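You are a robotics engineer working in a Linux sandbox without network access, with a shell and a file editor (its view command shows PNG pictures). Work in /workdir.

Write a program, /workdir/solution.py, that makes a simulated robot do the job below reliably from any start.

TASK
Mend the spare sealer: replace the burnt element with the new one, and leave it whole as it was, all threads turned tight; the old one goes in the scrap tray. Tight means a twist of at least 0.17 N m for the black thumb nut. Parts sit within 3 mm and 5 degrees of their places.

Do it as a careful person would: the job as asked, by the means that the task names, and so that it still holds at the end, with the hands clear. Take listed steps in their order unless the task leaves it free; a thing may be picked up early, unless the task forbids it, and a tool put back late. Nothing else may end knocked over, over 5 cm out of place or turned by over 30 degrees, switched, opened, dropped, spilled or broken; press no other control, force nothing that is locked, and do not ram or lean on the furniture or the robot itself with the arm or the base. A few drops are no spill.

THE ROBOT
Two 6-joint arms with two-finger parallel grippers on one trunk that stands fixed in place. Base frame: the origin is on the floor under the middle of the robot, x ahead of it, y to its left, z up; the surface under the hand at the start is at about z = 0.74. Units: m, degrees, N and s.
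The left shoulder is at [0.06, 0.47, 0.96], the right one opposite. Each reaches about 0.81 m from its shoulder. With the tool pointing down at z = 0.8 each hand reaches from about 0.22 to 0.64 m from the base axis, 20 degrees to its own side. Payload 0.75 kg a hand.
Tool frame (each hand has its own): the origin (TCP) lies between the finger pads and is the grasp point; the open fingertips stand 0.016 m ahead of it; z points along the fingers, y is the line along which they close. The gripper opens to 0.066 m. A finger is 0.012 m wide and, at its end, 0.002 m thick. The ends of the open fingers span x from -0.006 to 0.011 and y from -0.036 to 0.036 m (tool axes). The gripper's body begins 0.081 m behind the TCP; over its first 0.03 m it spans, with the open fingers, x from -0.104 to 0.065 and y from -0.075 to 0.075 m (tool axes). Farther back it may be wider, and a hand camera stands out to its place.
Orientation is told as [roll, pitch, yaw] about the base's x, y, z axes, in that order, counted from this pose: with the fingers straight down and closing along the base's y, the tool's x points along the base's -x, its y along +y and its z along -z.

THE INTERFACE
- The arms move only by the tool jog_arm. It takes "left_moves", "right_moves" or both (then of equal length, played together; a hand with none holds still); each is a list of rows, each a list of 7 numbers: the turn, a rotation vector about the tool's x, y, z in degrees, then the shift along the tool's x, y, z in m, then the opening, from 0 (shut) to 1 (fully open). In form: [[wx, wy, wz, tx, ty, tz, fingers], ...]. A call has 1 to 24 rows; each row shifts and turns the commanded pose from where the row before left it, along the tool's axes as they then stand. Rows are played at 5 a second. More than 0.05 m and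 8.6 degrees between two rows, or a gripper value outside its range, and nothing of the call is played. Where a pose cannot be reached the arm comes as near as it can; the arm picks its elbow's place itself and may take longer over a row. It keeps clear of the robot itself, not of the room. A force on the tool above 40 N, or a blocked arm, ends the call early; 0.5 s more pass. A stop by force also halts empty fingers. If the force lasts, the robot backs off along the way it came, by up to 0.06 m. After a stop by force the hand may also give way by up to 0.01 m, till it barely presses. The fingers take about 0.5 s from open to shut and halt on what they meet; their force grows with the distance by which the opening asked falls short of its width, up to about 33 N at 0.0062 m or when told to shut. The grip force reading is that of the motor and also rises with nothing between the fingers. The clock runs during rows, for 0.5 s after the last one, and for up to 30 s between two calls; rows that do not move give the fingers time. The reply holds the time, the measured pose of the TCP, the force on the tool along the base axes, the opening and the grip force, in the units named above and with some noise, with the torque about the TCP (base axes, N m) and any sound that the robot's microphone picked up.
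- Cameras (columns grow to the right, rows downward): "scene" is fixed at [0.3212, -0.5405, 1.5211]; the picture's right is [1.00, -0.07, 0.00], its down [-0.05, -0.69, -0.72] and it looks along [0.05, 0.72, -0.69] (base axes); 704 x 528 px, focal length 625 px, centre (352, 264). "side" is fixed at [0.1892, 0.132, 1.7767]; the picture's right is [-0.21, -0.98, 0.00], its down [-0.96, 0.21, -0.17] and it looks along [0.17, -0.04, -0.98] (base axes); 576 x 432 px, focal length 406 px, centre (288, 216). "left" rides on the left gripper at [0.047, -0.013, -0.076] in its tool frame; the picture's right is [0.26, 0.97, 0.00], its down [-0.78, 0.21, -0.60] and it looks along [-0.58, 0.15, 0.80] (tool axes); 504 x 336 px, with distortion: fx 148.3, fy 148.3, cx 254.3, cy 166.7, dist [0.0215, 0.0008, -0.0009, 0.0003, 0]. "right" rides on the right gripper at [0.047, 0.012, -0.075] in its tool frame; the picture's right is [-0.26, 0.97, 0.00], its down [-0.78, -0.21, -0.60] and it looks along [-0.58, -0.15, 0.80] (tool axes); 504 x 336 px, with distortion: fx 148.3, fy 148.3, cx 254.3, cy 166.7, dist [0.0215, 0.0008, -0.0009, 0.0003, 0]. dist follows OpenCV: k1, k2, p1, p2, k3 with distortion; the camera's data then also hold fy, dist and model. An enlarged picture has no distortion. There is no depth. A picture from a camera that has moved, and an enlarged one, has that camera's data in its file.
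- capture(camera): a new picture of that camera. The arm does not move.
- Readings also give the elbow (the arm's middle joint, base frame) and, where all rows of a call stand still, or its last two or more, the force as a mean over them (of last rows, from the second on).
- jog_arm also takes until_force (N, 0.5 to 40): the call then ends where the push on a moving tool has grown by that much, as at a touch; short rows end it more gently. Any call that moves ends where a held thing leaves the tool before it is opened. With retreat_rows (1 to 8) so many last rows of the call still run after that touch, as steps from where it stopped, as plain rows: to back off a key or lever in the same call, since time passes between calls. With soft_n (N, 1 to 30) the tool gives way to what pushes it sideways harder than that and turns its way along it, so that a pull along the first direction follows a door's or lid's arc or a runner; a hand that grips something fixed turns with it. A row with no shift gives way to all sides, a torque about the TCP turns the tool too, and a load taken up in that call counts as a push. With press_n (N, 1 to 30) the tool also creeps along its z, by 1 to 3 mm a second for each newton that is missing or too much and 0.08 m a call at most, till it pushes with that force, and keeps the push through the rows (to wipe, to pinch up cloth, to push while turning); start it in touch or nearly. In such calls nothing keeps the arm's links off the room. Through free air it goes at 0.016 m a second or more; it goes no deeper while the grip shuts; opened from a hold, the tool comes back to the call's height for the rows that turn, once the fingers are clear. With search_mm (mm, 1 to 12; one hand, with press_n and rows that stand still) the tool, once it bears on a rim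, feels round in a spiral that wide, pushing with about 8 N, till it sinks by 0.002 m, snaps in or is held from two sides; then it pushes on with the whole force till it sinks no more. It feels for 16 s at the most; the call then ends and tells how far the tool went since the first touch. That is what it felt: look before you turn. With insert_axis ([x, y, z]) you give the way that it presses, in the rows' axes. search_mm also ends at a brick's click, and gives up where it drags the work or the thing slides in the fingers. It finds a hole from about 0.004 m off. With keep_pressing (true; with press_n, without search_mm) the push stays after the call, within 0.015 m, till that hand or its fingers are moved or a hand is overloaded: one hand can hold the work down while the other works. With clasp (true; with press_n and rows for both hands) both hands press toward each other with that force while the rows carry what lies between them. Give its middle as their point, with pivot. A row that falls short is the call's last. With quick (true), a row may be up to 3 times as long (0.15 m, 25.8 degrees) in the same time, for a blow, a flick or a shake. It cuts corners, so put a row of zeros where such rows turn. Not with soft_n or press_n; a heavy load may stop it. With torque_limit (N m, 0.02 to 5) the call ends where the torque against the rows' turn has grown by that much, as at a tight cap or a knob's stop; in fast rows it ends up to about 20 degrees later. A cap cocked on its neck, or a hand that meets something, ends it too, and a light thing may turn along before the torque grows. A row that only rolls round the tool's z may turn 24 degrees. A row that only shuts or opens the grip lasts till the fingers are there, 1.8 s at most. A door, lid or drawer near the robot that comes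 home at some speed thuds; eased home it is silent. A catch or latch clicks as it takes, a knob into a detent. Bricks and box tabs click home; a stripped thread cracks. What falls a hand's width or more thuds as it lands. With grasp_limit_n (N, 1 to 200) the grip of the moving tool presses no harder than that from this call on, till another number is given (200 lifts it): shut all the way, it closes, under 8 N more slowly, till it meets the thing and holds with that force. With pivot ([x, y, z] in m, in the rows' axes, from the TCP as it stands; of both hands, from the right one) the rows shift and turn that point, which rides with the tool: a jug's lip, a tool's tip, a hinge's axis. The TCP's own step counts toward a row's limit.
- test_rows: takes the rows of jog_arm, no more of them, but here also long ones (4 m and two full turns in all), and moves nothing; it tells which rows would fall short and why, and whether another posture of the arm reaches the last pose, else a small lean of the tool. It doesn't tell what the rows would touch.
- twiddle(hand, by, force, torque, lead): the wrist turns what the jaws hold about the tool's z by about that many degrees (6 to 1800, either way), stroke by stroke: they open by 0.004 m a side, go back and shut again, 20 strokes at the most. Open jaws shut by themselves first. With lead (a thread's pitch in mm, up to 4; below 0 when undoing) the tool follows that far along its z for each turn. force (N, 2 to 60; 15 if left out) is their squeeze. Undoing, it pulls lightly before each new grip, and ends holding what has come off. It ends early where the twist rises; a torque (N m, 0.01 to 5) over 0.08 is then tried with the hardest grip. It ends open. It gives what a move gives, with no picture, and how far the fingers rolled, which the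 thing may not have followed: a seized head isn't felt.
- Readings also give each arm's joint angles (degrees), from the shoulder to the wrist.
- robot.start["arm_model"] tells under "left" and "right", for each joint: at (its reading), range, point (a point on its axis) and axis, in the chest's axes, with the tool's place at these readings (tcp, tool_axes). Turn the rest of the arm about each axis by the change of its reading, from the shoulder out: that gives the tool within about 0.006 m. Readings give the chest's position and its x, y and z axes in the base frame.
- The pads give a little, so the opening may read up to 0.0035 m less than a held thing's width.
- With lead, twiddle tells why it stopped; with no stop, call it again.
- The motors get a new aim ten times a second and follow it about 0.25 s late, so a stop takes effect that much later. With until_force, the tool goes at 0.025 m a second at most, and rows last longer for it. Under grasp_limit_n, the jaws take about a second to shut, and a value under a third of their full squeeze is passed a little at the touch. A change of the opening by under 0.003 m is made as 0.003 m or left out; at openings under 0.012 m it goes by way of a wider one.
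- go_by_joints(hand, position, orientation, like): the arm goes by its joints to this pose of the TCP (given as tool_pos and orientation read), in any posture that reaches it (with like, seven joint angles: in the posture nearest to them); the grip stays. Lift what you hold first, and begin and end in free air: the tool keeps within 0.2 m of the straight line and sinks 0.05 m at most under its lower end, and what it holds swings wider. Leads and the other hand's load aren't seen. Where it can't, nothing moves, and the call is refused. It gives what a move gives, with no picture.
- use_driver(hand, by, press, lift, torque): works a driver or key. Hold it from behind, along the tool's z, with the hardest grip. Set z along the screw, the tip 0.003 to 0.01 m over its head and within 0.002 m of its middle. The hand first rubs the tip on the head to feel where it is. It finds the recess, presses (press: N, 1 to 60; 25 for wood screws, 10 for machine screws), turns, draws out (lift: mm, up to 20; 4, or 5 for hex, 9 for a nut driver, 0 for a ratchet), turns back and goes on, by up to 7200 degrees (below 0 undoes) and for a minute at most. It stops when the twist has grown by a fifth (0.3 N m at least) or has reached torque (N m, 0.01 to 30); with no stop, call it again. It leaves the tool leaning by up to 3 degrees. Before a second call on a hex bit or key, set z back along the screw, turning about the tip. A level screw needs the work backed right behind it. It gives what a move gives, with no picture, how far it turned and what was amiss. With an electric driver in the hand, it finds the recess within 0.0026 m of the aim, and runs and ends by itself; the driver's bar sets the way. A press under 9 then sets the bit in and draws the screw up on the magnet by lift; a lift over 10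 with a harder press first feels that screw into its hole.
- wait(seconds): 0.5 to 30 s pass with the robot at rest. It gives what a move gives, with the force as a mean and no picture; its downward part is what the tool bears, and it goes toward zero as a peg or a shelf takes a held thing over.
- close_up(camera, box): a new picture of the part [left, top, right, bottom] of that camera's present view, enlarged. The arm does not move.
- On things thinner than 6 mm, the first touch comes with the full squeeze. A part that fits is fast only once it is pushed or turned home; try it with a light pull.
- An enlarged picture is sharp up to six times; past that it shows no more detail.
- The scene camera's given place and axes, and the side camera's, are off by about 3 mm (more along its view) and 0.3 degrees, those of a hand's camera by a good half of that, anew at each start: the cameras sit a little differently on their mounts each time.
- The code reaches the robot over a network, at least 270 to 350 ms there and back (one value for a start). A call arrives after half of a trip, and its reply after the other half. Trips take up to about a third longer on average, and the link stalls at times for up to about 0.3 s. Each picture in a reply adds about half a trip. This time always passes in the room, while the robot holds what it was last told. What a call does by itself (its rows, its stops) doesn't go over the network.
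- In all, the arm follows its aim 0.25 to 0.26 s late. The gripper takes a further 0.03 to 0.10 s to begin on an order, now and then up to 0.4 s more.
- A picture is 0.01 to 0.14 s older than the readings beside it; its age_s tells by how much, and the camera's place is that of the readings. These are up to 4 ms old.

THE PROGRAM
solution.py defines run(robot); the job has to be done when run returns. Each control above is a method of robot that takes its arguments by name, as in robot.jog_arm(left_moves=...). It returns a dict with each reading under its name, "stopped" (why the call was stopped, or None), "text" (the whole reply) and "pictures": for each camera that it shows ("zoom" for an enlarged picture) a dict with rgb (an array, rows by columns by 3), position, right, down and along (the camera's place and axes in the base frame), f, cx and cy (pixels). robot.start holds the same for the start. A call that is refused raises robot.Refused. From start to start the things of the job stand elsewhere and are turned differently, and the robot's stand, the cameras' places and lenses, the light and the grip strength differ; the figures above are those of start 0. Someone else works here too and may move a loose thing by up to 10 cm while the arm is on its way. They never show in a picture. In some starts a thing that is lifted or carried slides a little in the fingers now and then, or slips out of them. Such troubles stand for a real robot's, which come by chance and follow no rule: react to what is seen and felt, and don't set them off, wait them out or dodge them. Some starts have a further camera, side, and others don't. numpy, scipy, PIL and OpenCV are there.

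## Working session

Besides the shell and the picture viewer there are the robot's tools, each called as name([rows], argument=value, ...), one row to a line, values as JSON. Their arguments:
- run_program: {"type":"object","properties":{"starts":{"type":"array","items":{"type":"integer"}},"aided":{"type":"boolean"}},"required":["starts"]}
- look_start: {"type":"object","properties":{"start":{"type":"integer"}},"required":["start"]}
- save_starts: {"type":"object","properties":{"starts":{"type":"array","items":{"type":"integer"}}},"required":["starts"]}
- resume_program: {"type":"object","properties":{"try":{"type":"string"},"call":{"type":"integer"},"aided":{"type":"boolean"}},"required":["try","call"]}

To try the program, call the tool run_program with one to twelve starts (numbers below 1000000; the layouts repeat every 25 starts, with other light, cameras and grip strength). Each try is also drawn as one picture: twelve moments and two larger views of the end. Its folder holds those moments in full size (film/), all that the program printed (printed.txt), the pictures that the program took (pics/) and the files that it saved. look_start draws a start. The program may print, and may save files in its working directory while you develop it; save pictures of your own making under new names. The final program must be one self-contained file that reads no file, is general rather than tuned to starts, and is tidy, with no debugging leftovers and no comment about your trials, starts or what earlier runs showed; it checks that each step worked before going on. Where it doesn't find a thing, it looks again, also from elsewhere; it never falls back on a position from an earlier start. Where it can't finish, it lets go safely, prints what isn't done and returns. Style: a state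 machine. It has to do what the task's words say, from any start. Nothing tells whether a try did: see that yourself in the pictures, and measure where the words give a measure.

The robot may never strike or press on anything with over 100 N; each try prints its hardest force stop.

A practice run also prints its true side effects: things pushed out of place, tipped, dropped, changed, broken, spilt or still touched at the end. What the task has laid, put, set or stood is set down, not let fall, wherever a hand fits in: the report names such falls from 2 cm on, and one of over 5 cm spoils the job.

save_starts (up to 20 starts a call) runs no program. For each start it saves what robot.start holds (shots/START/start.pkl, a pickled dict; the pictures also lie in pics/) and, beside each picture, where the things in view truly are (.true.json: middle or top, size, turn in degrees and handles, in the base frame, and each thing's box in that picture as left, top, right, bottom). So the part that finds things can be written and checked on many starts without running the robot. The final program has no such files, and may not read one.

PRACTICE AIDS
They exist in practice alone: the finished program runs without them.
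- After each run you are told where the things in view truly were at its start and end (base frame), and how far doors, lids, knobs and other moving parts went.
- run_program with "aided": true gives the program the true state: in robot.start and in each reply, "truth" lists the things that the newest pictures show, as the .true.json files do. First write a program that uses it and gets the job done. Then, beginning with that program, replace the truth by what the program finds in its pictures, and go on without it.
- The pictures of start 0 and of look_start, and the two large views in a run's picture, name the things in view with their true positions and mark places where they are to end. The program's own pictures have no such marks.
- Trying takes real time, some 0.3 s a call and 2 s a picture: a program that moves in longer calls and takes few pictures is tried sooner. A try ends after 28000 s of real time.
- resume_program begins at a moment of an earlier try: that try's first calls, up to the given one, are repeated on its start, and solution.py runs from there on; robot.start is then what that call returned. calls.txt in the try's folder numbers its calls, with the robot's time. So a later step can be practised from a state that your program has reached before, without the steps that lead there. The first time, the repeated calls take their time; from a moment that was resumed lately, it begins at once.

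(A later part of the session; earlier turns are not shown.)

```bash
cd /workdir && cat src/f_room.py
```

```text
# ---------------------------------------------------------------- keeping clear

NUT_GRIP = np.array([3.5, 0, 11]) * MM
TRAVEL_HEIGHT = TABLE + 89 * MM
ROOMY, CRAMPED = 12, 4


def pick(options, least=CRAMPED):
    """Of tuples that begin with a margin: the first roomy one, or else the best; None if even that is below least."""
    best = None
    for option in filter(None, options):
        if option[0] >= ROOMY:
            return option
        if option[0] > (best[0] if best else least):
            best = option
    return best


def varied(options, attempt):
    """The options with another one in front at every second attempt."""
    first = attempt // 2 % max(len(options), 1)
    return options[first:] + options[:first]


def box_distance(P, boxes):
    boxes = np.array(boxes)[:, :, None] * MM
    outside = np.maximum(np.maximum(boxes[:, 0] - P, P - boxes[:, 1]), 0)
    return np.sqrt((outside ** 2).sum(-1).min())


def line_distance(P, a, b):
    along = np.clip((P - a) @ (b - a) / np.sum((b - a) ** 2), 0, 1)
    return np.linalg.norm(P - a - along[:, None] * (b - a), axis=1).min()


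def nut_grasp(underside, yaw, lean):
    """The tool pose that holds an upright nut with the fingertips' lowest corner 4.5 mm above its underside."""
    return pointing_down(underside + EZ * (4.5 + 4.5 * np.cos(lean) + 5 * abs(np.sin(lean))) * MM, yaw, lean, NUT_GRIP)


def holds(part, free):
    """Tool poses in the part's frame by which it can be held, the best first; free is the room (mm) under it.

    A strip is taken off its middle, so that the hand's camera sees one hole from above and the other between the fingers,
    and with the very fingertips, so that they do not clamp the bar under an element.
    """
    if part.is_nut:
        return [nut_grasp(np.zeros(3), 0, lean * DEG) for lean in (0, -10, 10, -20, 20, -29, 29, 38)]
    tips = 1.5 - np.clip(free, 0, 4)
    return [pointing_down(np.array([x, 0, tips + 5 * abs(np.sin(lean))]) * MM, 0, lean, (0.004, 0, 0.0155))
            for xs in ((38, 26, 50), (60, 12)) for lean in np.array([0, 10, 20, -10, 30, 38]) * DEG for x in xs]


def gape(part):
    """The opening (mm) with which the fingers pass the part."""
    return 2 * part.box[1, 1] + 13


class Room:
    """Keeps the hands, their loads and the forearms off the sealer, the leaflet behind it and the loose things."""

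    HAND = (((-16, -76, -98), (16, 76, -69)), ((16, -25, -98), (65, 25, -70)),
            ((-104, -24, -135), (-20, 24, -88)), ((-30, -30, -230), (30, 30, -96)))
    CORNERS = np.vstack([wire(box, 999) for box in HAND])
    FINGERS = ((-4, 10, 6, 8, 16), (-7, 12, 10, 0, 8), (-11, 13, 17, -12, 0), (-16, 17, 22, -26, -12), (-28, 25, 26, -69, -26))
    RAISED = frame(turn(-115 * DEG * EY), (-159 * MM, 0, 100 * MM))
    TALL = np.vstack([wire(CHEEKS), apply(RAISED, wire(((0, -16, -8), (295, 16, 35)))),
                      apply(RAISED, wire(((85, -8, -33), (240, 8, -8)))),
                      [(x * MM, (175 + 0.7 * z) * MM, z * MM) for x in range(-250, 300, 25) for z in range(0, 270, 25)]])
    BARE = np.vstack([wire(BODY), wire(((-110, -6, 48), (110, 6, 60)))] + [wire(((x - 2, -2, 60), (x + 2, 2, 78))) for x in (-STUD_X, STUD_X)])
    RAILS = np.vstack([wire(rail, 6) for rail in RAILS])
    STAND = np.array([(x, y, z) for x, z in ((0.13, 0.82), (0.178, 0.82), (0.178, 0.79)) for y in np.arange(-0.6, 0.6, 0.015)])

    def __init__(self, scene):
        self.scene, self.sealer = scene, scene.sealer

    def fingers(self, opening):
        return [((x0, -opening / 2 - y, z0), (x1, opening / 2 + y, z1)) for x0, x1, y, z0, z1 in self.FINGERS]

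    def clearance(self, arm, q, opening):
        T, axes, points = arm.chain.links(q + arm.error[:6])
        T = T @ twist(arm.error[6:])
        here = inv(T) @ self.sealer.pose
        tall, stand = apply(here, self.TALL), apply(inv(T), self.STAND)
        low = [self.BARE] + [apply(part.seat, part.wire) for part in self.scene.parts if self.scene.mounted(part)]
        found = [box_distance(np.vstack([tall, stand, apply(here, np.vstack(low))]), self.HAND),
                 box_distance(np.vstack([tall, stand]), self.fingers(opening)) + 6 * MM,
                 apply(T, self.CORNERS)[:, 2].min() - TABLE - 22 * MM]
        if arm.load:
            found.append(box_distance(apply(inv(arm.load.local), np.vstack([tall, stand])), [arm.load.box]))
        _, shoulder, elbow, middle, wrist, _ = points
        motor, tall = -arm.side * 11 * MM * axes[4], apply(self.sealer.pose, self.TALL)
        links = ((shoulder, elbow, 45), (elbow, elbow + 0.15 * (middle - elbow), 48), (elbow, middle, 28), (middle + motor, wrist + motor, 38))
        return min(found + [line_distance(tall, a, b) - radius * MM for a, b, radius in links])

    def margin(self, arm, opening, *poses):
        """The room (mm) that the arm has at these poses; a degree that a joint has to spare counts as about 2 mm."""
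        found = []
        for T in poses:
            q, spare = arm.posture(T)
            if q is None:
                return 2 * spare
            found += [2 + 2 * spare, self.clearance(arm, q, opening) / MM]
        return min(found)

    def lowest(self, arm, T):
        """The height of the lowest point of the fingertips and their load, with the tool at T."""
        P = [apply(T, (0.004, 0, 0.016))]
        if arm.load:
            P += list(apply(T @ arm.load.local, arm.load.corners))
        return np.min(P, 0)[2]

    def above(self, arm, T):
        """T, raised to where the hand and its load pass over everything but the press arm."""
        return shift(z=max(0.0, TRAVEL_HEIGHT - self.lowest(arm, T))) @ T

    def route(self, arm, goal, opening):
        """Joint angles on a clear way to the goal: the direct one, or one by stops that are drawn ever farther from it."""
        start, end = arm.pose_at(arm.aim), arm.posture(goal)[0]
        if end is None:
            raise Trouble(f"the {arm.hand} hand cannot reach there")
        floor = min(self.lowest(arm, start), self.lowest(arm, goal), TRAVEL_HEIGHT) - 4 * MM
        ends = [(T, min(ROOMY * MM, self.clearance(arm, q, opening)) - 3 * MM) for T, q in ((start, arm.aim), (goal, end))]

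        def clear(q):
            T = arm.pose_at(q)
            needed = min(2 * ROOMY * MM, *[room + 0.1 * gap(T, there) for there, room in ends])
            return T[0, 3] > 0.18 and self.lowest(arm, T) > floor and self.clearance(arm, q, opening) > needed

        line, chance = [start] + between(start, goal, 0.05, 1), np.random.default_rng(0)
        trees, stop = ([[arm.aim]], [[end]]), end
        for width in np.minimum(np.arange(10, 400) / 60, 1):
            if stop is not None and clear(stop):
                nearest = [tree[:1] + sorted(tree[1:], key=lambda way: np.linalg.norm(way[-1] - stop))[:2] for tree in trees]
                ways = [next((way + [stop] for way in tree if all(map(clear, arm.sweep([way[-1], stop], 20)))), None) for tree in nearest]
                if all(ways):
                    return arm.sweep(ways[0] + ways[1][-2::-1])
                for tree, way in zip(trees, ways):
                    tree += [way] if way else []
            T, (x, y, z, yaw) = chance.choice(line), width * chance.uniform((-0.12, -0.15, 0, -1), (0.1, 0, 0.15, 1))
            stop, spare = arm.posture(shift(x, y, z) @ spin(yaw * EZ, T[:3, 3]) @ T)
            stop = stop if spare > 5 else None
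        raise Trouble(f"there is no clear way for the {arm.hand} hand")

    def travel(self, arm, goal, opening=None):
        opening = arm.opening if opening is None or arm.load else opening
        arm.follow(self.route(arm, goal, max(opening, arm.width)), opening)

    def vantages(self, arm, target, distance):
        """Poses from which the hand's camera sees the target from the robot's side, the most upright first."""
        home = np.arctan2(*(arm.chain.shoulder - target)[1::-1]) % (2 * np.pi)
        for lean in np.array([10, 20, 30, 0, 40, 50, -15, 60]) * DEG:
            for share in (0.3, 0.0, 0.6, 1.0, -0.5, -1.0):
                eye = arm.mount[:3, 3] + distance * unit((-0.18, 0, 1))
                T = self.above(arm, pointing_down(target, np.pi + share * (home - np.pi), lean, eye))
                if self.margin(arm, OPENING, T, shift(0.015, 0, 0) @ T) > ROOMY:
                    yield T
                    break

    def standoff(self, arm, T, opening, attempt):
        """A clear pose some way above T, another one at each attempt."""
        steps = (0, 0, 45), (20, 0, 40), (10, -30, 35), (40, 0, 25), (0, 0, 20), (20, -20, 15)
        for step in np.roll(steps, -2 * attempt, axis=0):
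            above = shift(*self.sealer.pose[:3, :3] @ step * MM) @ T
            if self.margin(arm, opening, above) > ROOMY:
                return above
        return T

    def strokes(self, arm, nut):
        """Ways to turn a nut: merit, lean, and the tool's yaws from the clockwise end on."""
        point = (self.sealer.pose @ nut.seat)[:3, 3]
        yaws = np.arctan2(*(arm.chain.shoulder - point)[1::-1]) + np.arange(-175, 176, 6.25) * DEG
        for lean in np.array([0, 10, -10, 20, -20, 29, -29, 36, -36, 42]) * DEG:
            best, run = [], []
            for yaw in yaws:
                T = nut_grasp(point, yaw, lean)
                run = run + [yaw] if self.margin(arm, gape(nut), T, self.above(arm, T)) > ROOMY else []
                best = max(best, run, key=len)
            trim = max(0, (len(best) - 29) // 2)
            best = np.array(best[trim:len(best) - trim])
            if len(best) > 4:
                yield np.ptp(best) - abs(lean), lean, best

    def turned(self, arm, part, T):
        """The poses that look just like T, those that suit the arm best first."""
        if part.is_nut:
            home = np.arctan2(*(arm.chain.shoulder - T[:3, 3])[1::-1])
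            return [flat(*T[:2, 3], home + d * DEG, T[2, 3]) for d in sorted(range(-165, 181, 15), key=abs)]
        return sorted([T, T @ spin(np.pi * EZ)], key=lambda each: -arm.side * each[1, 0])

    def neighbours(self, part):
        """Points on the sealer's body and on the parts that lie about, but this one."""
        return np.vstack([apply(each.pose, each.wire) for each in self.scene.loose(part) + [self.sealer]])

    def access(self, arm, part, T, hold):
        """The margin with which the hand comes down on the part at T, or with it."""
        tool, rest, tray = T @ hold, self.scene.rest, self.scene.tray
        P = np.vstack([self.neighbours(part), apply(tray.pose, tray.wire), apply(rest.pose, self.RAILS)])
        fingers = box_distance(apply(inv(tool), P), self.fingers(gape(part) - 4)) / MM
        return min(3 * fingers + 1, self.margin(arm, gape(part), tool, shift(z=max(0.0, TRAVEL_HEIGHT - T[2, 3])) @ tool))

    def spot(self, arm, part, hold, goal, now):
        """The margin and the pose, in the goal's frame, of a free spot for the part that suits this hold; or None."""
        if goal is self.scene.tray:
            return self.tray_spot(arm, part, hold, now)
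        if goal is self.sealer:
            spots = [part.seat]
        else:
            xs, ys = ((20, -20, 35, -35, 0), (-4, 8, 14)) if part.is_nut else ((0, 15, -15, 30, -30), (38, 32, 44, 26, 49, -42))
            others, apart = self.neighbours(part), (14 if part.is_nut else 7) * MM
            spots = [shift(x * MM, y * MM, self.scene.level(part, goal) * MM) for y in ys for x in xs]
            spots = [T for T in spots if box_distance(apply(inv(goal.pose @ T), others), [part.box]) > apart]
        return pick((self.access(arm, part, T, hold), inv(goal.pose) @ T) for spot in spots
                    for T in self.turned(arm, part, goal.pose @ spot) if part.is_nut or T[:3, 0] @ now[:3, 0] > -0.3)

    def tray_spot(self, arm, part, hold, now):
        """The tray lies at the edge of the reach, so search for the tilt and the least height that get the strip into it."""
        tray = self.scene.tray
        facing = np.eye(4) if tray.pose[:3, 0] @ now[:3, 0] > 0 else spin(np.pi * EZ)
        hull = np.vstack([part.corners] + [apply(hold, finger_corners(gape(part) - 4, side)[:4]) for side in (-1, 1)])

        def rate(p):
            T = twist(np.r_[p[:2] * MM, 0, p[3:] * DEG]) @ facing
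            P = apply(T, hull) / MM
            T = shift(z=(7 + abs(p[2]) - P[:, 2].min()) * MM) @ T
            inside = (np.array([132, 34.5]) - np.abs(P[:, :2])).min()
            fall = T[2, 3] / MM - 4
            margin = min(self.access(arm, part, tray.pose @ T, hold), 1.5 * inside, 2 * (42 - fall), 20)
            return margin - 0.15 * fall - np.clip(fall - 15, 0, 7), T

        chance, p = np.random.default_rng(0), np.array([0.0, 2, 3, 8, 0, 0])
        best = rate(p)
        for width in np.geomspace(8, 1, 600 if arm.load else 150):
            q = p + width * chance.normal(size=6) * (1, 1, 1, 1, 0.4, 0.4)
            other = rate(q)
            if other[0] > best[0]:
                p, best = q, other
            if best[0] < -6 * width and not arm.load:
                break
        return pick([best], -5 if arm.load else CRAMPED)

    def ways(self, arms, part, goal, attempt):
        """Ways to take the part so that it can be brought to the goal: margin, arm, hold, and the part's pose turned to suit."""
        arms = sorted(arms, key=lambda arm: np.linalg.norm(arm.chain.shoulder - (part.pose + goal.pose)[:3, 3] / 2))
        for hold in varied(holds(part, (part.pose[2, 3] - self.scene.floor(part.pose[:3, 3])) / MM), attempt):
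            for arm in arms:
                start = pick((self.access(arm, part, T, hold), T) for T in self.turned(arm, part, part.pose))
                end = start and self.spot(arm, part, hold, goal, start[1])
                if end:
                    yield min(start[0], end[0]), arm, hold, start[1]
```

```bash
cd /workdir && cat src/b_vision.py src/d_arm.py
```

```text
# ---------------------------------------------------------------- pictures

LUM, WARM, SAT, GOLD = np.eye(4)
COOL, ANY = 0.13 * LUM - 0.4 * WARM, np.zeros(4)
WHITE, ORANGE, RED, WOOD, BLUE, BLACK = range(6)
HUES = np.array([(0.1, 0.08), (0.85, 0.5), (1.05, 0.06), (0.66, 0.4), (-0.52, -0.2)])


def sample(image, uv):
    uv = uv.astype(np.float32)
    return cv2.remap(image, uv[..., 0], uv[..., 1], cv2.INTER_LINEAR, borderMode=cv2.BORDER_REPLICATE)


class View:
    """One undistorted picture, with the maps that edges and colours are read from."""

    def __init__(self, pic):
        self.rgb = np.asarray(pic["rgb"])
        self.f, self.c = pic["f"], np.array([pic["cx"], pic["cy"]]) - 0.5
        axes = np.array([pic["right"], pic["down"], pic["along"]]).T
        self.pose = frame(Rotation.from_matrix(axes).as_matrix(), pic["position"])
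        self.size = np.array(self.rgb.shape[1::-1])
        self.smooth = cv2.GaussianBlur(self.rgb.astype(np.float32), (0, 0), 0.7)
        r, g, b = cv2.split(np.log(self.smooth + 12))
        self.maps = cv2.merge([(r + g + b) / 3, r - b, np.hypot(r - b, 1.15 * (g - (r + b) / 2)), g - b])
        self.clear = np.ones(self.rgb.shape[:2], np.uint8)

    def pixels(self, P):
        return P[..., :2] / np.maximum(P[..., 2:], MM) * self.f + self.c

    def hide(self, P, margin=2):
        """Leave out what the convex hull of these points (camera frame) covers."""
        hull = cv2.convexHull(np.clip(self.pixels(P), -2e4, 2e4).round().astype(np.int32))
        cv2.fillConvexPoly(self.clear, hull, 0)
        cv2.polylines(self.clear, [hull], True, 0, 2 * margin)

    def sees(self, uv, margin=2):
        inside = ((uv > margin) & (uv < self.size - 1 - margin)).all(-1)
        i = np.clip(uv, 0, self.size - 1).astype(int)
        return inside & (self.clear[i[..., 1], i[..., 0]] > 0)

    def colours(self, P):
        """For world points (rows by columns): how much each colour shows there, from -1 to 1; 0 if unseen."""
        P = apply(inv(self.pose), P)
        uv = self.pixels(P)
        m = sample(self.maps, uv)
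        light = np.clip((m[..., 0] - np.percentile(self.maps[::4, ::4, 0], 85) + 1.0) / 0.3, 0, 1)
        off = np.hypot(m[..., 1, None] - HUES[:, 0], 1.5 * (m[..., 3, None] - HUES[:, 1]))
        score = np.clip((0.45 - off) / 0.2, 0, 1)
        black = score[..., WHITE] * (1 - light)
        score[..., WHITE] *= light
        return np.dstack([(2 * score - 1) * (1 - black)[..., None], 2 * black - 1]) * (self.sees(uv) & (P[..., 2] > 0.02))[..., None]


def spots(xs, ys, z, colour, weight=1.0):
    """Rows of: point, the colour that it has (weight above 0) or has not, weight."""
    return np.array([(x * MM, y * MM, z * MM, colour, weight) for x in xs for y in ys])


def surround(box, colour, eye, margin, weight):
    """Spots round a box (mm) that lack its colour as seen from eye; weight is that of all together."""
    lo, hi = np.array(box, float)
    out = np.array([margin, margin, 0])
    xs, ys = [np.linspace(lo[k] - margin, hi[k] + margin, int((hi[k] - lo[k]) / 20) + 3) for k in (0, 1)]
    S = np.vstack([spots(*pair, z, colour) for z in (lo[2], hi[2]) for pair in ((xs[1:-1], ys[[0, -1]]), (xs[[0, -1]], ys[1:-1]))])
    S = unhidden(S, eye, [(lo - out / 2, hi + out / 2)], np.inf)
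    S[:, 4] = -weight / len(S)
    return S


def locate(view, pattern, centre, span, yaws, base, step, count=3):
    """The level poses at height base near centre at which a colour pattern suits the view best, as (score up to 1, pose)."""
    pad, n = int(0.21 / step), int(span / step)
    x, y = np.meshgrid(*[c + step * np.arange(-n - pad, n + pad + 1) for c in centre], indexing="ij")
    layers, scores = {}, []
    for yaw in yaws:
        T = flat(*centre, yaw, base)
        S = pattern(apply(inv(T), view.pose[:3, 3]))
        total = np.zeros((2 * n + 1, 2 * n + 1), np.float32)
        for (i, j), (z, colour, w) in zip((S[:, :3] @ T[:2, :3].T / step).round().astype(int) + pad, S[:, 2:]):
            if z not in layers:
                layers[z] = view.colours(np.dstack([x, y, 0 * x + base + z])).transpose(2, 0, 1).copy()
            total += w * layers[z][int(colour), i:i + 2 * n + 1, j:j + 2 * n + 1]
        scores.append(cv2.GaussianBlur(total, (0, 0), 0.7) / np.abs(S[:, 4]).sum())
    scores, found, apart = np.array(scores), [], int(12 * MM / step)
    for _ in range(count):
        k, i, j = np.unravel_index(scores.argmax(), scores.shape)
        found.append((float(scores[k, i, j]), flat(x[i + pad, 0], y[0, j + pad], yaws[k], base)))
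        scores[:, max(0, i - apart):i + apart + 1, max(0, j - apart):j + apart + 1] = -1
    return found


def edge(P, tangent, out, rise, weight=1.0):
    """Rows of: point, tangent, outward direction, the map that rises outward, weight."""
    parts = ((tangent, 3), (out, 3), (rise, 4), (weight, 1))
    return np.hstack([P] + [np.broadcast_to(v, (len(P), k)) for v, k in parts])


def line(a, b, out, rise, n, weight=1.0):
    a, b = np.array(a, float) * MM, np.array(b, float) * MM
    return edge(a + ((np.arange(n) + 0.5) / n)[:, None] * (b - a), unit(b - a), out, rise, weight)


def arc(centre, r, rise, n, mid=0.0, half=np.pi, weight=1.0):
    a = mid + half * ((np.arange(n) + 0.5) * 2 / n - 1)
    out = np.c_[np.cos(a), np.sin(a), 0 * a]
    return edge((np.array(centre) + r * out) * MM, np.cross(EZ, out), out, rise, weight)


def outline(box, r, eye, rise, pitch):
    """The silhouette of a box with edges rounded by r (mm), as seen from eye."""
    ends, rows = np.array(box, float) + [[r], [-r]], []
    for k, axis in enumerate(np.eye(3)):
        i, j = (k + 1) % 3, (k + 2) % 3
        for si, sj, s in np.ndindex(2, 2, 2):
            a = ends[0].copy()
            a[i], a[j] = ends[si, i], ends[sj, j]
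            d = (eye / MM - a) * (1 - axis)
            sine = min(1.0, r / np.linalg.norm(d))
            n = (2 * s - 1) * np.cross(axis, unit(d)) * np.sqrt(1 - sine ** 2) + unit(d) * sine
            if n[i] * (si - 0.5) >= 0 and n[j] * (sj - 0.5) >= 0:
                length = ends[1, k] - ends[0, k]
                rows.append(line(a + r * n, a + r * n + axis * length, n, rise, max(2, round(length / pitch))))
    return np.vstack(rows)


def unhidden(rows, eye, boxes, depth=1.0):
    """The rows whose sight lines from eye, followed to depth times their length, meet none of the boxes (mm)."""
    d = rows[:, :3] - eye + 1e-9
    for lo, hi in np.array(boxes) * MM:
        t0, t1 = (lo - eye) / d, (hi - eye) / d
        near, far = np.minimum(t0, t1).max(1), np.maximum(t0, t1).min(1)
        keep = ~((near < far) & (near < depth) & (far > 0))
        rows, d = rows[keep], d[keep]
    return rows


def match(view, T, E, reach, floor=0.09):
    """Seek each model edge within reach pixels along its normal: edges in view, places, normals, found."""
    P = apply(T, E[:, :3])
    uv = view.pixels(P)
    seen = (P[:, 2] > 0.02) & view.sees(uv)
    E, P, uv = E[seen], P[seen], uv[seen]
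    if not len(E):
        return E, uv, uv, np.zeros(0, bool)
    t = unit(view.pixels(P + 1e-4 * E[:, 3:6] @ T[:3, :3].T) - uv)
    n = np.c_[t[:, 1], -t[:, 0]]
    n *= np.sign((n * (view.pixels(P + 1e-4 * E[:, 6:9] @ T[:3, :3].T) - uv)).sum(1) + 1e-12)[:, None]
    s, i = np.arange(-reach - 2, reach + 3), np.arange(len(E))

    def profile(image, centre, s):
        at = centre[:, None] + s[None, :, None] * n[:, None]
        level = sum(sample(image, at + k * t[:, None]) for k in (-2, 0, 2)) / 3
        return (level[:, 2:] - level[:, :-2]) * view.sees(at[:, 1:-1], 0)[..., None]

    change, rise = profile(view.maps, uv, s), E[:, None, 9:13]
    slope = np.where(rise.any(-1), (change * rise).sum(-1), 0.7 * np.linalg.norm(change, axis=-1))
    mid, s = slope[:, 1:-1], s[2:-2]
    peaks = np.where((mid >= slope[:, :-2]) & (mid >= slope[:, 2:]), mid, 0)
    k = (peaks * (1 - 0.5 * (s / reach) ** 2)).argmax(1)
    uv, found = uv + s[k, None] * n, peaks[i, k] > floor
    change = profile(view.smooth, uv, np.arange(-3, 4))
    slope = (change * change[:, 2:3]).sum(-1)
    k = slope[:, 1:-1].argmax(1)
    a, b, c = slope[i, k], slope[i, k + 1], slope[i, k + 2]
    off = k - 1 + np.clip(0.5 * (c - a) / np.maximum(2 * b - a - c, 1e-6), -0.5, 0.5)
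    return E, uv + off[:, None] * n, n, found


class Fit:
    """The pose of an edge model in views of one camera place, from a guess T with covariance prior."""

    def __init__(self, views, T, model, prior, reach=8):
        self.T, self.cov, self.step = T, prior, np.zeros(6)
        weight = np.linalg.inv(prior)
        for wide in [r for r in (20, 13, 8, 5, 3) if r <= reach] + [2, 2]:
            E = model(inv(self.T)[:3, 3])
            found = [(v, max(2, round(wide * np.sqrt(v.f / 200)))) for v in views]
            found = [(v, r) + match(v, self.T, E, r) for v, r in found]
            for _ in range(4):
                A, g, self.hits, self.seen = weight.copy(), weight @ self.step, 0.0, 0.0
                for v, r, e, uv, n, ok in found:
                    self.seen += e[:, 13].sum()
                    e, uv, n = e[ok], uv[ok], n[ok]
                    P = apply(self.T, e[:, :3])
                    miss = ((v.pixels(P) - uv) * n).sum(1)
                    d = v.f / P[:, 2:] * np.c_[n, -(n * P[:, :2]).sum(1) / P[:, 2]] @ self.T[:3, :3]
                    J = np.c_[d, np.cross(e[:, :3], d)]
                    w = e[:, 13] / (1 + (miss / (0.4 * r)) ** 2) ** 2 / (0.4 * r) ** 2
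                    A, g = A + J.T @ (J * w[:, None]), g + J.T @ (w * miss)
                    self.hits += e[np.abs(miss) < 1.0, 13].sum()
                self.cov = np.linalg.inv(A)
                self.T = self.T @ twist(-self.cov @ g)
                self.step = untwist(inv(T) @ self.T)
        self.share = self.hits / max(self.seen, 1.0)


def spread(x, y, z, roll, pitch, yaw):
    """A pose covariance from standard deviations in mm and degrees."""
    return np.diag(np.array([x * MM, y * MM, z * MM, roll * DEG, pitch * DEG, yaw * DEG]) ** 2)


# ---------------------------------------------------------------- the arms

def read_pose(position, angles):
    return frame(Rotation.from_euler("xyz", angles, degrees=True).as_matrix() * (-1, 1, -1), position)


class Chain:
    """The six joints of one arm; angles in radians."""

    SAG = np.array([0, 1.54, 1.42, 5.0, 3.5, 0]) * DEG
    PLAY = np.array([0.23, 0.12, 0.19, 0.11, 0.11, 0.29]) * DEG
    DRAG = np.array([0, 0.79, 0.68, 0, 0, 0]) * DEG

    def __init__(self, start, hand):
        model = start["arm_model"][hand]
        self.used = [i for i, a in enumerate(model["axis"]) if np.linalg.norm(a) > 0.5]
        chest = frame(np.array(start["chest axes"]).T, start["chest position"])
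        self.at = np.array(model["at"])[self.used] * DEG
        self.range = np.array(model["range"])[self.used] * DEG
        self.points = apply(chest, np.array(model["point"])[self.used])
        self.axes = unit(np.array(model["axis"])[self.used] @ chest[:3, :3].T)
        self.tool = chest @ frame(Rotation.from_matrix(np.array(model["tool_axes"]).T).as_matrix(), model["tcp"])
        self.shoulder = self.points[1]

    def links(self, q):
        T, axes, points = np.eye(4), [], []
        for axis, point, angle in zip(self.axes, self.points, q - self.at):
            axes.append(T[:3, :3] @ axis)
            points.append(apply(T, point))
            T = T @ spin(axis * angle, point)
        return T @ self.tool, np.array(axes), np.array(points)

    def pose(self, q):
        return self.links(q)[0]

    def trail(self, q):
        """By how much each joint sags under gravity, and the play that friction gives it to either side."""
        T, axes, points = self.links(q)
        masses = ((0.5, 1, (points[1] + points[2]) / 2), (0.7, 3, (points[2] + points[4]) / 2), (1.0, 5, apply(T, -0.11 * EZ)))
        load = sum(m * np.cross(axes, at - points)[:, 2] * (np.arange(6) <= last) for m, last, at in masses)
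        return self.SAG * load, self.PLAY + self.DRAG * np.abs(load)

    def solve(self, goal, q):
        """Joint angles near q for this pose, and whether they reach it."""
        for _ in range(30):
            T, axes, points = self.links(q)
            miss = np.r_[goal[:3, 3] - T[:3, 3], cv2.Rodrigues(goal[:3, :3] @ T[:3, :3].T)[0].ravel()]
            if np.abs(miss).max() < 2e-5:
                return q, True
            J = np.vstack([np.cross(axes, T[:3, 3] - points).T, axes.T])
            d = np.linalg.solve(J.T @ J + 1e-6 * np.eye(6), J.T @ miss)
            q = q + d * min(1.0, 0.6 / np.abs(d).max())
        return q, False

    def posture(self, goal, offsets):
        """Joint readings for this pose with the elbow up, and the degrees to spare at the tightest joint (below 0: none)."""
        wrist = apply(goal, -0.2 * EZ) - self.shoulder
        beyond = (np.linalg.norm(wrist) - 0.61) / MM
        if beyond > 0:
            return None, -10 - beyond / 5
        toward = np.arctan2(wrist[1], wrist[0])
        roll = (heading(goal) - toward) % (2 * np.pi) - np.pi
        up = np.sign(self.axes[0, 2])
        q, solved = self.solve(goal, np.array([up * toward, 0.5, 1.2, 0, 1.3, -up * roll]))
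        q -= offsets
        spare = min(*(q - self.range[:, 0]), *(self.range[:, 1] - q), (q[2] - 18 * DEG) / 2, q[4] - 7 * DEG) / DEG if solved else -10
        return q if spare > 0 else None, spare


class Arm:
    """One arm. Poses are true ones: the readings corrected by what the hand's camera has shown.

    Friction lets each joint trail its command, so the command is led by that play in the joint's direction.
    """

    def __init__(self, link, hand):
        self.link, self.hand, self.side = link, hand, 1 if hand == "left" else -1
        self.chain = Chain(link.state, hand)
        self.error = np.zeros(12)
        self.told_mount = inv(self.chain.tool) @ View(link.robot.start["pictures"][hand]).pose
        self.mount = self.told_mount
        self.home = pointing_down(np.array([0.22, 0.52 * self.side, 1.0]), np.pi)
        self.opening, self.load = self.width, None
        self.aim, self.way, self.bias = self.joints, np.zeros(6), np.zeros(6)
        self.command = self.order()

    def anchor(self):
        """Rows are relative, so give the arm one absolute command: to stay where it is."""
        self.aim, self.way = self.joints, np.zeros(6)
        T = self.order()
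        position = T[:3, 3].round(4)
        angles = Rotation.from_matrix(T[:3, :3] * (-1, 1, -1)).as_euler("xyz", degrees=True).round(1)
        self.link.call("go_by_joints", hand=self.hand, position=position.tolist(), orientation=angles.tolist(),
                       like=self.reading("joint angles").tolist())
        self.command = read_pose(position, angles)

    def order(self):
        """The command that holds the joints at their aim."""
        sag, play = self.chain.trail(self.aim)
        T = self.chain.pose(self.aim + sag + self.way * play)
        return frame(turn(self.bias[3:]) @ T[:3, :3], T[:3, 3] + self.bias[:3])

    def reading(self, name):
        return np.array(self.link.state[f"{self.hand}_{name}"])

    @property
    def width(self):
        return float(self.reading("grip_width")) / MM

    @property
    def joints(self):
        T = read_pose(self.reading("tool_pos"), self.reading("orientation"))
        return self.chain.solve(T, self.reading("joint angles")[self.chain.used] * DEG)[0]

    def pose_at(self, q, error=None):
        error = self.error if error is None else error
        return self.chain.pose(q + error[:6]) @ twist(error[6:])

    @property
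    def pose(self):
        return self.pose_at(self.joints)

    def posture(self, T):
        """Joint angles for this true pose, or None, and the degrees to spare."""
        return self.chain.posture(T @ inv(twist(self.error[6:])), self.error[:6])

    def joints_for(self, poses):
        path, q = [], self.aim + self.error[:6]
        for T in poses:
            q, solved = self.chain.solve(T @ inv(twist(self.error[6:])), q)
            if not solved:
                raise Trouble(f"the {self.hand} hand cannot reach there")
            path.append(q - self.error[:6])
        return path

    def row(self, q, opening):
        self.way = np.clip(self.way + 8 * (q - self.aim) / self.chain.trail(q)[1], -1, 1)
        self.aim, self.opening = q, opening
        d = untwist(inv(self.command) @ self.order())
        w, t = (d[3:] / DEG).round(2), d[:3].round(4)
        self.command = self.command @ twist(np.r_[t, w * DEG])
        return [*w.tolist(), *t.tolist(), float(np.clip(opening / OPENING, 0, 1))]

    def play_rows(self, steps, **options):
        """Play (joints, opening in mm) steps; returns why the robot stopped early, if it did."""
        for i in range(0, len(steps), 24):
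            rows = [self.row(q, opening) for q, opening in steps[i:i + 24]]
            reply = self.link.call("jog_arm", **{self.hand + "_moves": rows}, **options)
            if reply["stopped"] or "out of reach" in reply["text"]:
                self.anchor()
                return reply["stopped"] or "out of reach"
        return None

    def sweep(self, postures, pace=30):
        """Joint angles that run evenly through these postures, pace mm a row at the most."""
        path = []
        for a, b in zip(postures, postures[1:]):
            poses = [self.chain.pose(a + (b - a) * s) for s in np.linspace(0, 1, 5)]
            d = np.array([untwist(inv(A) @ B) for A, B in zip(poses, poses[1:])])
            n = int(4 * max(np.linalg.norm(d[:, :3], axis=1).max() / (pace * MM), np.linalg.norm(d[:, 3:], axis=1).max() / (6.5 * DEG))) + 1
            path += [a + (b - a) * (i + 1) / n for i in range(n)]
        return path

    def learn(self):
        """After a move through free air: go on from where the joints are, and put what they missed by down to bias."""
        q = self.joints
        T, axes, points = self.chain.links(q)
        short, play = self.aim - q, self.chain.trail(q)[1]
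        way = np.where(np.abs(self.way) == 1, self.way, np.clip(self.way + short / play, -1, 1))
        rest = short - (way - self.way) * play
        self.bias += 0.2 * np.r_[rest @ np.cross(axes, T[:3, 3] - points), rest @ axes]
        self.aim, self.way = q, way

    def follow(self, path, opening=None, hold=1, free=True, **options):
        """Go through these joint angles; False if a torque limit among the options cut that short."""
        opening = self.opening if opening is None else opening
        stopped = self.play_rows([(q, opening) for q in path + path[-1:] * hold], **options)
        if stopped and not ("torque_limit" in options and "torque" in stopped):
            raise Trouble(f"the {self.hand} hand was {stopped}")
        if free and gap(self.pose, self.pose_at(self.aim)) > 22 * MM:
            self.anchor()
            raise Trouble(f"the {self.hand} hand is held back")
        if free:
            self.learn()
        return not stopped

    def move(self, *goals, pace=10, **how):
        """Straight lines through the goals, pace mm a row."""
        poses = [self.pose_at(self.aim)]
        for T in goals:
            poses += between(poses[-1], T, pace * MM, 6.5 * DEG)
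        return self.follow(self.joints_for(poses[1:]), **how)

    def grip(self, opening):
        self.play_rows([(self.aim, opening)] * 2)

    def settle(self, T, points=((0, 0, 0.012),), within=1.0, tries=5):
        """Correct until these points of the tool lie within so many mm of where T puts them (height counts half)."""
        for n in range(tries + 1):
            miss = np.linalg.norm((apply(self.pose, points) - apply(T, points)) * (1, 1, 0.5), axis=1).max() / MM
            if miss < within * (1 + 0.15 * n) or n == tries:
                return miss
            self.move(T, pace=5)

    def look(self, points=()):
        """The hand camera's whole view, then a close-up of each of these points that it shows."""
        whole = np.array([504.0, 336])
        views = [self.view(np.r_[0, 0, whole])]
        for point in points:
            P = apply(inv(views[0].pose), point)
            centre, size = views[0].pixels(P), whole / np.clip(32 * P[2], 1.5, 6)
            if views[0].sees(centre + np.array([(0, 0), (-6, 0), (6, 0), (0, -6), (0, 6)])).any():
                corner = np.clip(centre - size / 2, 0, whole - size)
                views.append(self.view(np.r_[corner, corner + size]))
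        return views

    def view(self, box):
        view = self.link.picture(self.hand, box)
        view.joints = self.chain.solve(view.pose @ inv(self.told_mount), self.joints)[0]
        view.pose = self.pose_at(view.joints) @ self.mount
        for side in (-1, 1):
            view.hide(apply(inv(self.mount), finger_corners(self.width, side)))
        return view

    def fit_mount(self):
        """Find the camera's true place on the hand from the outline of the fingertips."""
        guesses, cov = [inv(T) for T in around(self.told_mount, 2, 2)], spread(2.5, 2.5, 2.5, 0.02, 0.02, 0.02)
        for opening in (20, OPENING):
            self.grip(opening)
            self.link.call("wait", seconds=0.5)
            view = self.link.picture(self.hand, (189, 110, 315, 194))
            fit = max((Fit([view], T, lambda eye: finger_edges(self.width), cov) for T in guesses), key=lambda each: each.share)
            if fit.share < 0.7:
                return False
            guesses, cov = [fit.T], fit.cov
        self.mount = inv(fit.T)
        return True


class Link:
    """The robot and its latest readings."""

    def __init__(self, robot):
        self.robot, self.state = robot, dict(robot.start)
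        self.fixed = {name: pic["rgb"].shape[1::-1] for name, pic in robot.start["pictures"].items() if name not in HANDS}

    def call(self, control, **arguments):
        try:
            reply = getattr(self.robot, control)(**arguments)
        except self.robot.Refused as why:
            raise Trouble(f"{control} was refused: {why}")
        self.state.update(reply)
        return reply

    def picture(self, camera, box):
        return View(self.call("close_up", camera=camera, box=[float(v) for v in box])["pictures"]["zoom"])
```

```bash
cd /workdir && cat mk.py dev/debug.py dev/tt.sh dev/s.sh dev/tr.sh dev/snap.py; dev/tt.sh 023
```

```text
#!/usr/bin/env python
"""mk.py [run call] [extra.py] [stop=..]: build the debug solution, optionally resuming from a snapshot"""
import sys,glob,pickle,base64,os
src=''.join(open(f).read() for f in sorted(glob.glob('/workdir/src/*.py')))
a=sys.argv[1:]
if a[:1]==['final']: open('/workdir/solution.py','w').write(src); sys.exit()
src+=open('/workdir/dev/debug.py').read()
if a and a[0].startswith('runs/'):
    d=pickle.load(open(f'{a[0]}/snap{int(a[1]):04d}.pkl','rb')); st=a[0]+'/start.pkl'
    if not os.path.exists(st): st=sorted(glob.glob('runs/*_'+a[0].split('_')[-1]+'/start.pkl'))[-1]
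    d.update(pickle.load(open(st,'rb')))
    src+=f"\nSNAP_N={int(a[1])}\nSNAP={base64.b64encode(pickle.dumps(d))!r}\n"; a=a[2:]
for x in a:
    src+=f"\nDBG['{x.split('=')[0]}']={x.split('=')[1]}\n" if '=' in x else '\n'+open(x).read()
open('/workdir/solution.py','w').write(src); compile(src,'s','exec')

# ---- development hooks
import pickle, time, os
np.set_printoptions(precision=2, suppress=True, linewidth=170)
DBG = dict(n=0, k=0, log=[], fits=[])
DBG['f'] = open('dbg.txt', 'w', buffering=1)
def say(*a): print(f"[{DBG['n']}]", *a, file=DBG['f'])
def truth(name): return [t for t in DBG.get('truth', []) if name in t['name']]
_call = Link.call
def call(self, control, **k):
    r = _call(self, control, **k); DBG['n'] += 1
    if r.get('truth') and r.get('pictures'): DBG['truth'] = r['truth']
    DBG['log'].append((DBG['n'], control, k, {a: b for a, b in r.items() if a not in ('pictures', 'text', 'truth')}))
    if r.get('stopped') or 'out of reach' in r['text'] or 'sound' in r['text']: say('  !!', r.get('stopped'), [l for l in r['text'].split('\n') if not l.startswith(('left_', 'right_', 'chest', 'time_s')) and 'joints allow' not in l])
    return r
Link.call = call
_picture = Link.picture
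def picture(self, camera, box):
    v = _picture(self, camera, box); v.n = DBG['n']; v.camera = camera; v.told = v.pose.copy(); return v
Link.picture = picture
def overlay(v, T, E, img=None):
    img = (255 * (v.rgb / 255.) ** .75).astype(np.uint8) if img is None else img
    e, uv, n, ok = match(v, T, E, 2)
    p = v.pixels(apply(T, e[:, :3])); good = ok & (np.abs(((p - uv) * n).sum(1)) < 1)
    for a, m, g in zip(p, n, good):
        t = np.array([-m[1], m[0]]) * 1.2
        cv2.line(img, tuple(((a - t) * 16).astype(int).tolist()), tuple(((a + t) * 16).astype(int).tolist()), (0, 255, 0) if g else (255, 0, 255), 1, cv2.LINE_AA, 4)
    return img
_fit = Fit.__init__
def fit_init(self, views, T, model, prior, *a, **k):
    _fit(self, views, T, model, prior, *a, **k); DBG['k'] += 1
    name = getattr(model, '__name__', 'm')
    self.dbg = (views, model, name); DBG['last'] = self
def save_fit(self, tag):
    views, model, name = self.dbg; name = tag
    DBG['fits'].append(dict(name=name, n=[v.n for v in views], T=self.T, share=self.share, hits=self.hits, pose=views[0].pose.copy(), clear=[cv2.imencode('.png', v.clear)[1] for v in views]))
    E = model(inv(self.T)[:3, 3]); im = np.hstack([cv2.resize(overlay(v, self.T, E), (504, 332)) for v in views])
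    cv2.putText(im, f"{views[0].n} {name} {self.share:.2f} {self.hits:.0f}", (4, 14), 0, 0.5, (255, 255, 0), 1)
    cv2.imwrite(f"fit{views[0].n:04d}_{tag.split()[0]}.jpg", im[..., ::-1], [1, 88])
Fit.__init__ = fit_init
def mmdeg(x): return np.r_[x[:3] / MM, x[3:] / DEG]
_sight = Bearings.sight
def sight(self, arm, views, model, guess=None):
    before = inv(self.sealer.pose) @ arm.pose
    ok = _sight(self, arm, views, model, guess); f = DBG['last']; after = inv(self.sealer.pose) @ arm.pose
    save_fit(f, 'sealer'); say('  sight', arm.hand, ok, f'{f.share:.2f} {f.hits:.0f} corr', r1((after[:3, 3] - before[:3, 3]) / MM), r1(untwist(after @ inv(before))[3:] / DEG), 'S', r1(self.x[24:] / [MM, MM, DEG]))
    return ok
Bearings.sight = sight
DBG['joints'] = []
_follow = Arm.follow
def follow(self, path, opening=None, hold=1, free=True, **k):
    out = _follow(self, path, opening, hold, False, **k); q = self.joints
    DBG['joints'].append((self.hand, free, q, self.chain.solve(self.command, q)[0], self.way.copy(), self.aim.copy()))
    if free: self.learn()
    A, B = self.pose_at(q), self.pose_at(path[-1])
    if DBG.get('moves'): say('  move', self.hand, len(path), 'miss', (apply(A, (0, 0, .012)) - apply(B, (0, 0, .012))) / MM, untwist(A @ inv(B))[3:] / DEG, 'q', (q / DEG).round())
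    return out
Arm.follow = follow
def dump(): pickle.dump((DBG['log'], DBG['fits'], DBG['joints']), open('log.pkl', 'wb'))

def r1(x): return '(' + ' '.join(f'{v:.1f}' for v in x) + ')'
_sfit = Scene.fit
def sfit(self, thing, views, guesses, prior, *a):
    made = []; init = Fit.__init__
    def spy(f, *a, **k): init(f, *a, **k); made.append(f)
    Fit.__init__ = spy
    try: out = _sfit(self, thing, views, guesses, prior, *a)
    finally: Fit.__init__ = init
    if not made: say('  see', thing.name, 'no guesses'); return out
    f = max(made, key=lambda f: f.hits * f.share); save_fit(f, thing.name); P = views[0].pose @ f.T
    say('  see', thing.name, 'held' if isinstance(thing.holder, Arm) else '', out is not None, f'{f.share:.2f} {f.hits:.0f} n{made.index(f)}/{len(made)} moved', r1(mmdeg(untwist(inv(guesses[0]) @ P))), 'sd', r1(mmdeg(np.sqrt(np.diag(f.cov)))[:3]), 'onS', r1((inv(self.sealer.pose) @ P)[:3, 3] / MM))
    return out
Scene.fit = sfit
_stand = Scene.fit_stand
def fit_stand(self, stand, views, guesses):
    T = stand.pose; _stand(self, stand, views, guesses); f = DBG['last']; d = mmdeg(untwist(inv(T) @ stand.pose))
    if (np.abs(d).max() > 2.5 or DBG.get('target') is stand):
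        save_fit(f, stand.name); say('  track', stand.name, stand.seen, f'{f.share:.2f} {f.hits:.0f} moved', r1(d[[0, 1, 5]]), 'onS', r1((inv(self.sealer.pose) @ stand.pose)[:2, 3] / MM))
Scene.fit_stand = fit_stand
_watch = Scene.watch
def watch(self, arm, thing, *a): DBG['target'] = thing; return _watch(self, arm, thing, *a)
Scene.watch = watch
_print = print
def print(*a, **k):
    if k: return _print(*a, **k)
    if a[0].startswith(('Done', 'Traceback')) or 'Error' in a[0] or (a[0].startswith('Not done') and not DBG.get('told')): _print(*a); DBG['told'] = 1
def brief(): return '; '.join(f"{t['name'].split()[-1] if 'element' not in t['name'] else t['name'][:3]} {r1(np.array(t['centre']) / MM)} {t.get('yaw')} {t.get('tilt')}" for t in DBG.get('truth', []) if 'centre' in t and any(k in t['name'] for k in ('nut', 'cover', 'element')))
def snapshot(job):
    s = job.scene; T = [s.sealer, s.rest, s.tray] + s.parts; H = [None] + job.arms + T
    return dict(x=s.bearings.x, P=s.bearings.P, seen=s.bearings.seen_at, things=[(H.index(t.holder), t.local) for t in T], tasks=[(H.index(a), H.index(b)) for a, b in job.tasks], tight=[H.index(t) for t in job.tight], arm=job.arms.index(job.arm),
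                arms=[dict(mount=a.mount, told_mount=a.told_mount, error=a.error, opening=a.opening, bias=a.bias, aim=a.aim, way=a.way, command=a.command, load=H.index(a.load)) for a in job.arms], missing=[H.index(t) for t in job.missing])
def wrap(name):
    f = getattr(Job, name)
    def g(self):
        say('STATE', name, [(p.name, g.name) for p, g in self.tasks[:1]], f"t={self.link.state['time_s']:.0f}")
        if self.surveyed and not self.uncalibrated: pickle.dump(snapshot(self), open(f"snap{DBG['n']:04d}.pkl", 'wb'))
        if name == DBG.get('stop') or len(self.tasks) == DBG.get('stop'): raise KeyboardInterrupt
        try: f(self)
        except Trouble as e: say('TROUBLE', e); raise
        finally:
            if DBG.get('truth'): say('  truth', brief())
    g.__name__ = name; setattr(Job, name, g)
for name in 'survey calibrate search undo take set_down fit tighten back_off finish'.split():
    if hasattr(Job, name): wrap(name)
def run(robot):
    import traceback
    try:
        if 'SNAP' in globals():
            import base64
            d = pickle.loads(base64.b64decode(SNAP)); DBG['n'] = SNAP_N
            robot.start['arm_model'] = d['arm_model']; keep = Arm.anchor; Arm.anchor = lambda self: None
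            robot.start['pictures'] = {**{k: dict(v, rgb=np.zeros(v['rgb'], np.uint8)) for k, v in d['pictures'].items()}}
            job = Job(robot); Arm.anchor = keep; s = job.scene; T = [s.sealer, s.rest, s.tray] + s.parts; H = [None] + job.arms + T
            s.bearings.x, s.bearings.P, s.bearings.seen_at = d['x'], d['P'], d['seen']
            for t, (h, l) in zip(T, d['things']): t.holder, t.local = H[h], l
            for a, v in zip(job.arms, d['arms']): a.__dict__.update(v); a.load = H[v['load']]
            job.tasks = [(H[a], H[b]) for a, b in d['tasks']] if 'tasks' in d else job.tasks[len(job.tasks) - d['left']:]; job.tight = [H[i] for i in d.get('tight', [])]; job.arm = job.arms[d['arm']]; job.surveyed, job.uncalibrated, job.missing = True, [], [H[i] for i in d['missing']]
        else:
            pickle.dump(dict(arm_model=robot.start['arm_model'], pictures={k: dict(v, rgb=v['rgb'].shape) for k, v in robot.start['pictures'].items()}), open('start.pkl', 'wb'))
            job = Job(robot)
        (EXPERIMENT if 'EXPERIMENT' in globals() else Job.run)(job)
    except KeyboardInterrupt: pass
    except Exception: say(traceback.format_exc()); print(traceback.format_exc()[-400:])
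    finally: dump(); say('END')
#!/bin/bash
for d in runs/$1_start*; do echo "== ${d##*start}: $(grep -E 'TROUBLE|Traceback' $d/dbg.txt | sed 's/TROUBLE //; s/the commanded pose is now the measured one//; s/the //g; s/is not where it was/?/' | cut -c1-80 | head -12 | tr '\n' '|')"; done
#!/bin/bash
# s.sh run a b [width]: log lines of calls a..b
awk -v a=$2 -v b=$3 '{n=substr($1,2,length($1)-2)+0} n>=a && n<=b' runs/$1/dbg.txt | sed 's/ corr.* S (/ S(/; s/   / /; s/np.float64//g; s/\([0-9]\.[0-9][0-9]\)[0-9]*/\1/g' | cut -c1-${4:-200}
#!/bin/bash
# tr.sh run before after [nth]: context round a TROUBLE
n=$(grep -v "truth" $1/dbg.txt | grep -n TROUBLE | sed -n "${4:-1}p" | cut -d: -f1)
grep -v "truth" $1/dbg.txt | sed -n "$((n-$2)),$((n+$3))p" | sed 's/ corr.* S (/ S(/; s/   / /' | cut -c1-170
exec(open('/workdir/dev/t2.py').read())
def restore(run,n):
    d=pickle.load(open(f'{run}/snap{n:04d}.pkl','rb')); job=Job(FakeRobot(0)); s=job.scene; T=[s.sealer,s.rest,s.tray]+s.parts; H=[None]+job.arms+T
    st=pickle.load(open(sorted(glob.glob('runs/*_'+run.split('_')[-1]+'/start.pkl'))[-1],'rb')); state=dict(job.link.state,arm_model=st['arm_model'])
    state.update(pickle.load(open(run+'/log.pkl','rb'))[0][0][3])
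    for a in job.arms: a.chain=Chain(state,a.hand)
    s.bearings.x,s.bearings.P,s.bearings.seen_at=d['x'],d['P'],d['seen']
    for t,(h,l) in zip(T,d['things']): t.holder,t.local=H[h],l
    for a,v in zip(job.arms,d['arms']): a.__dict__.update(v); a.load=H[v['load']]
    job.tasks=[(H[a],H[b]) for a,b in d['tasks']] if 'tasks' in d else job.tasks[len(job.tasks)-d['left']:]; job.arm=job.arms[d['arm']]; return job
== 25: [355] strip rest ?|[365] strip rest ?|[375] strip rest ?|[385] strip rest ?|[391] strip rest ?|[400] strip rest ?|[410] strip rest ?|
== 26: 
== 31: [402] right hand was stopped in row 5 (right hand): held thing left tool; |[474] no hand can bring burnt element to scrap tray|[475] no hand can bring burnt element to scrap tray|[476] no hand can bring burnt element to scrap tray|[477] no hand can bring burnt element to scrap tray|[478] no hand can bring burnt element to scrap tray|[479] no hand can bring burnt element to scrap tray|[480] no hand can bring burnt element to scrap tray|[481] no hand can bring burnt element to scrap tray|[482] no hand can bring burnt element to scrap tray|
== 33: 
== 35: 
== 52: 
== 53: 
== 54: [830] front nut did not go onto its studs|
== 55: [443] new element did not go onto its studs|
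== 57: 
== 59: [649] left hand cannot bring front nut to sealer|[649] left hand cannot bring front nut to sealer|[649] left hand cannot bring front nut to sealer|[681] left hand cannot reach there|[682] left hand cannot bring front nut to sealer|[682] left hand cannot bring front nut to sealer|
== 61: 
```

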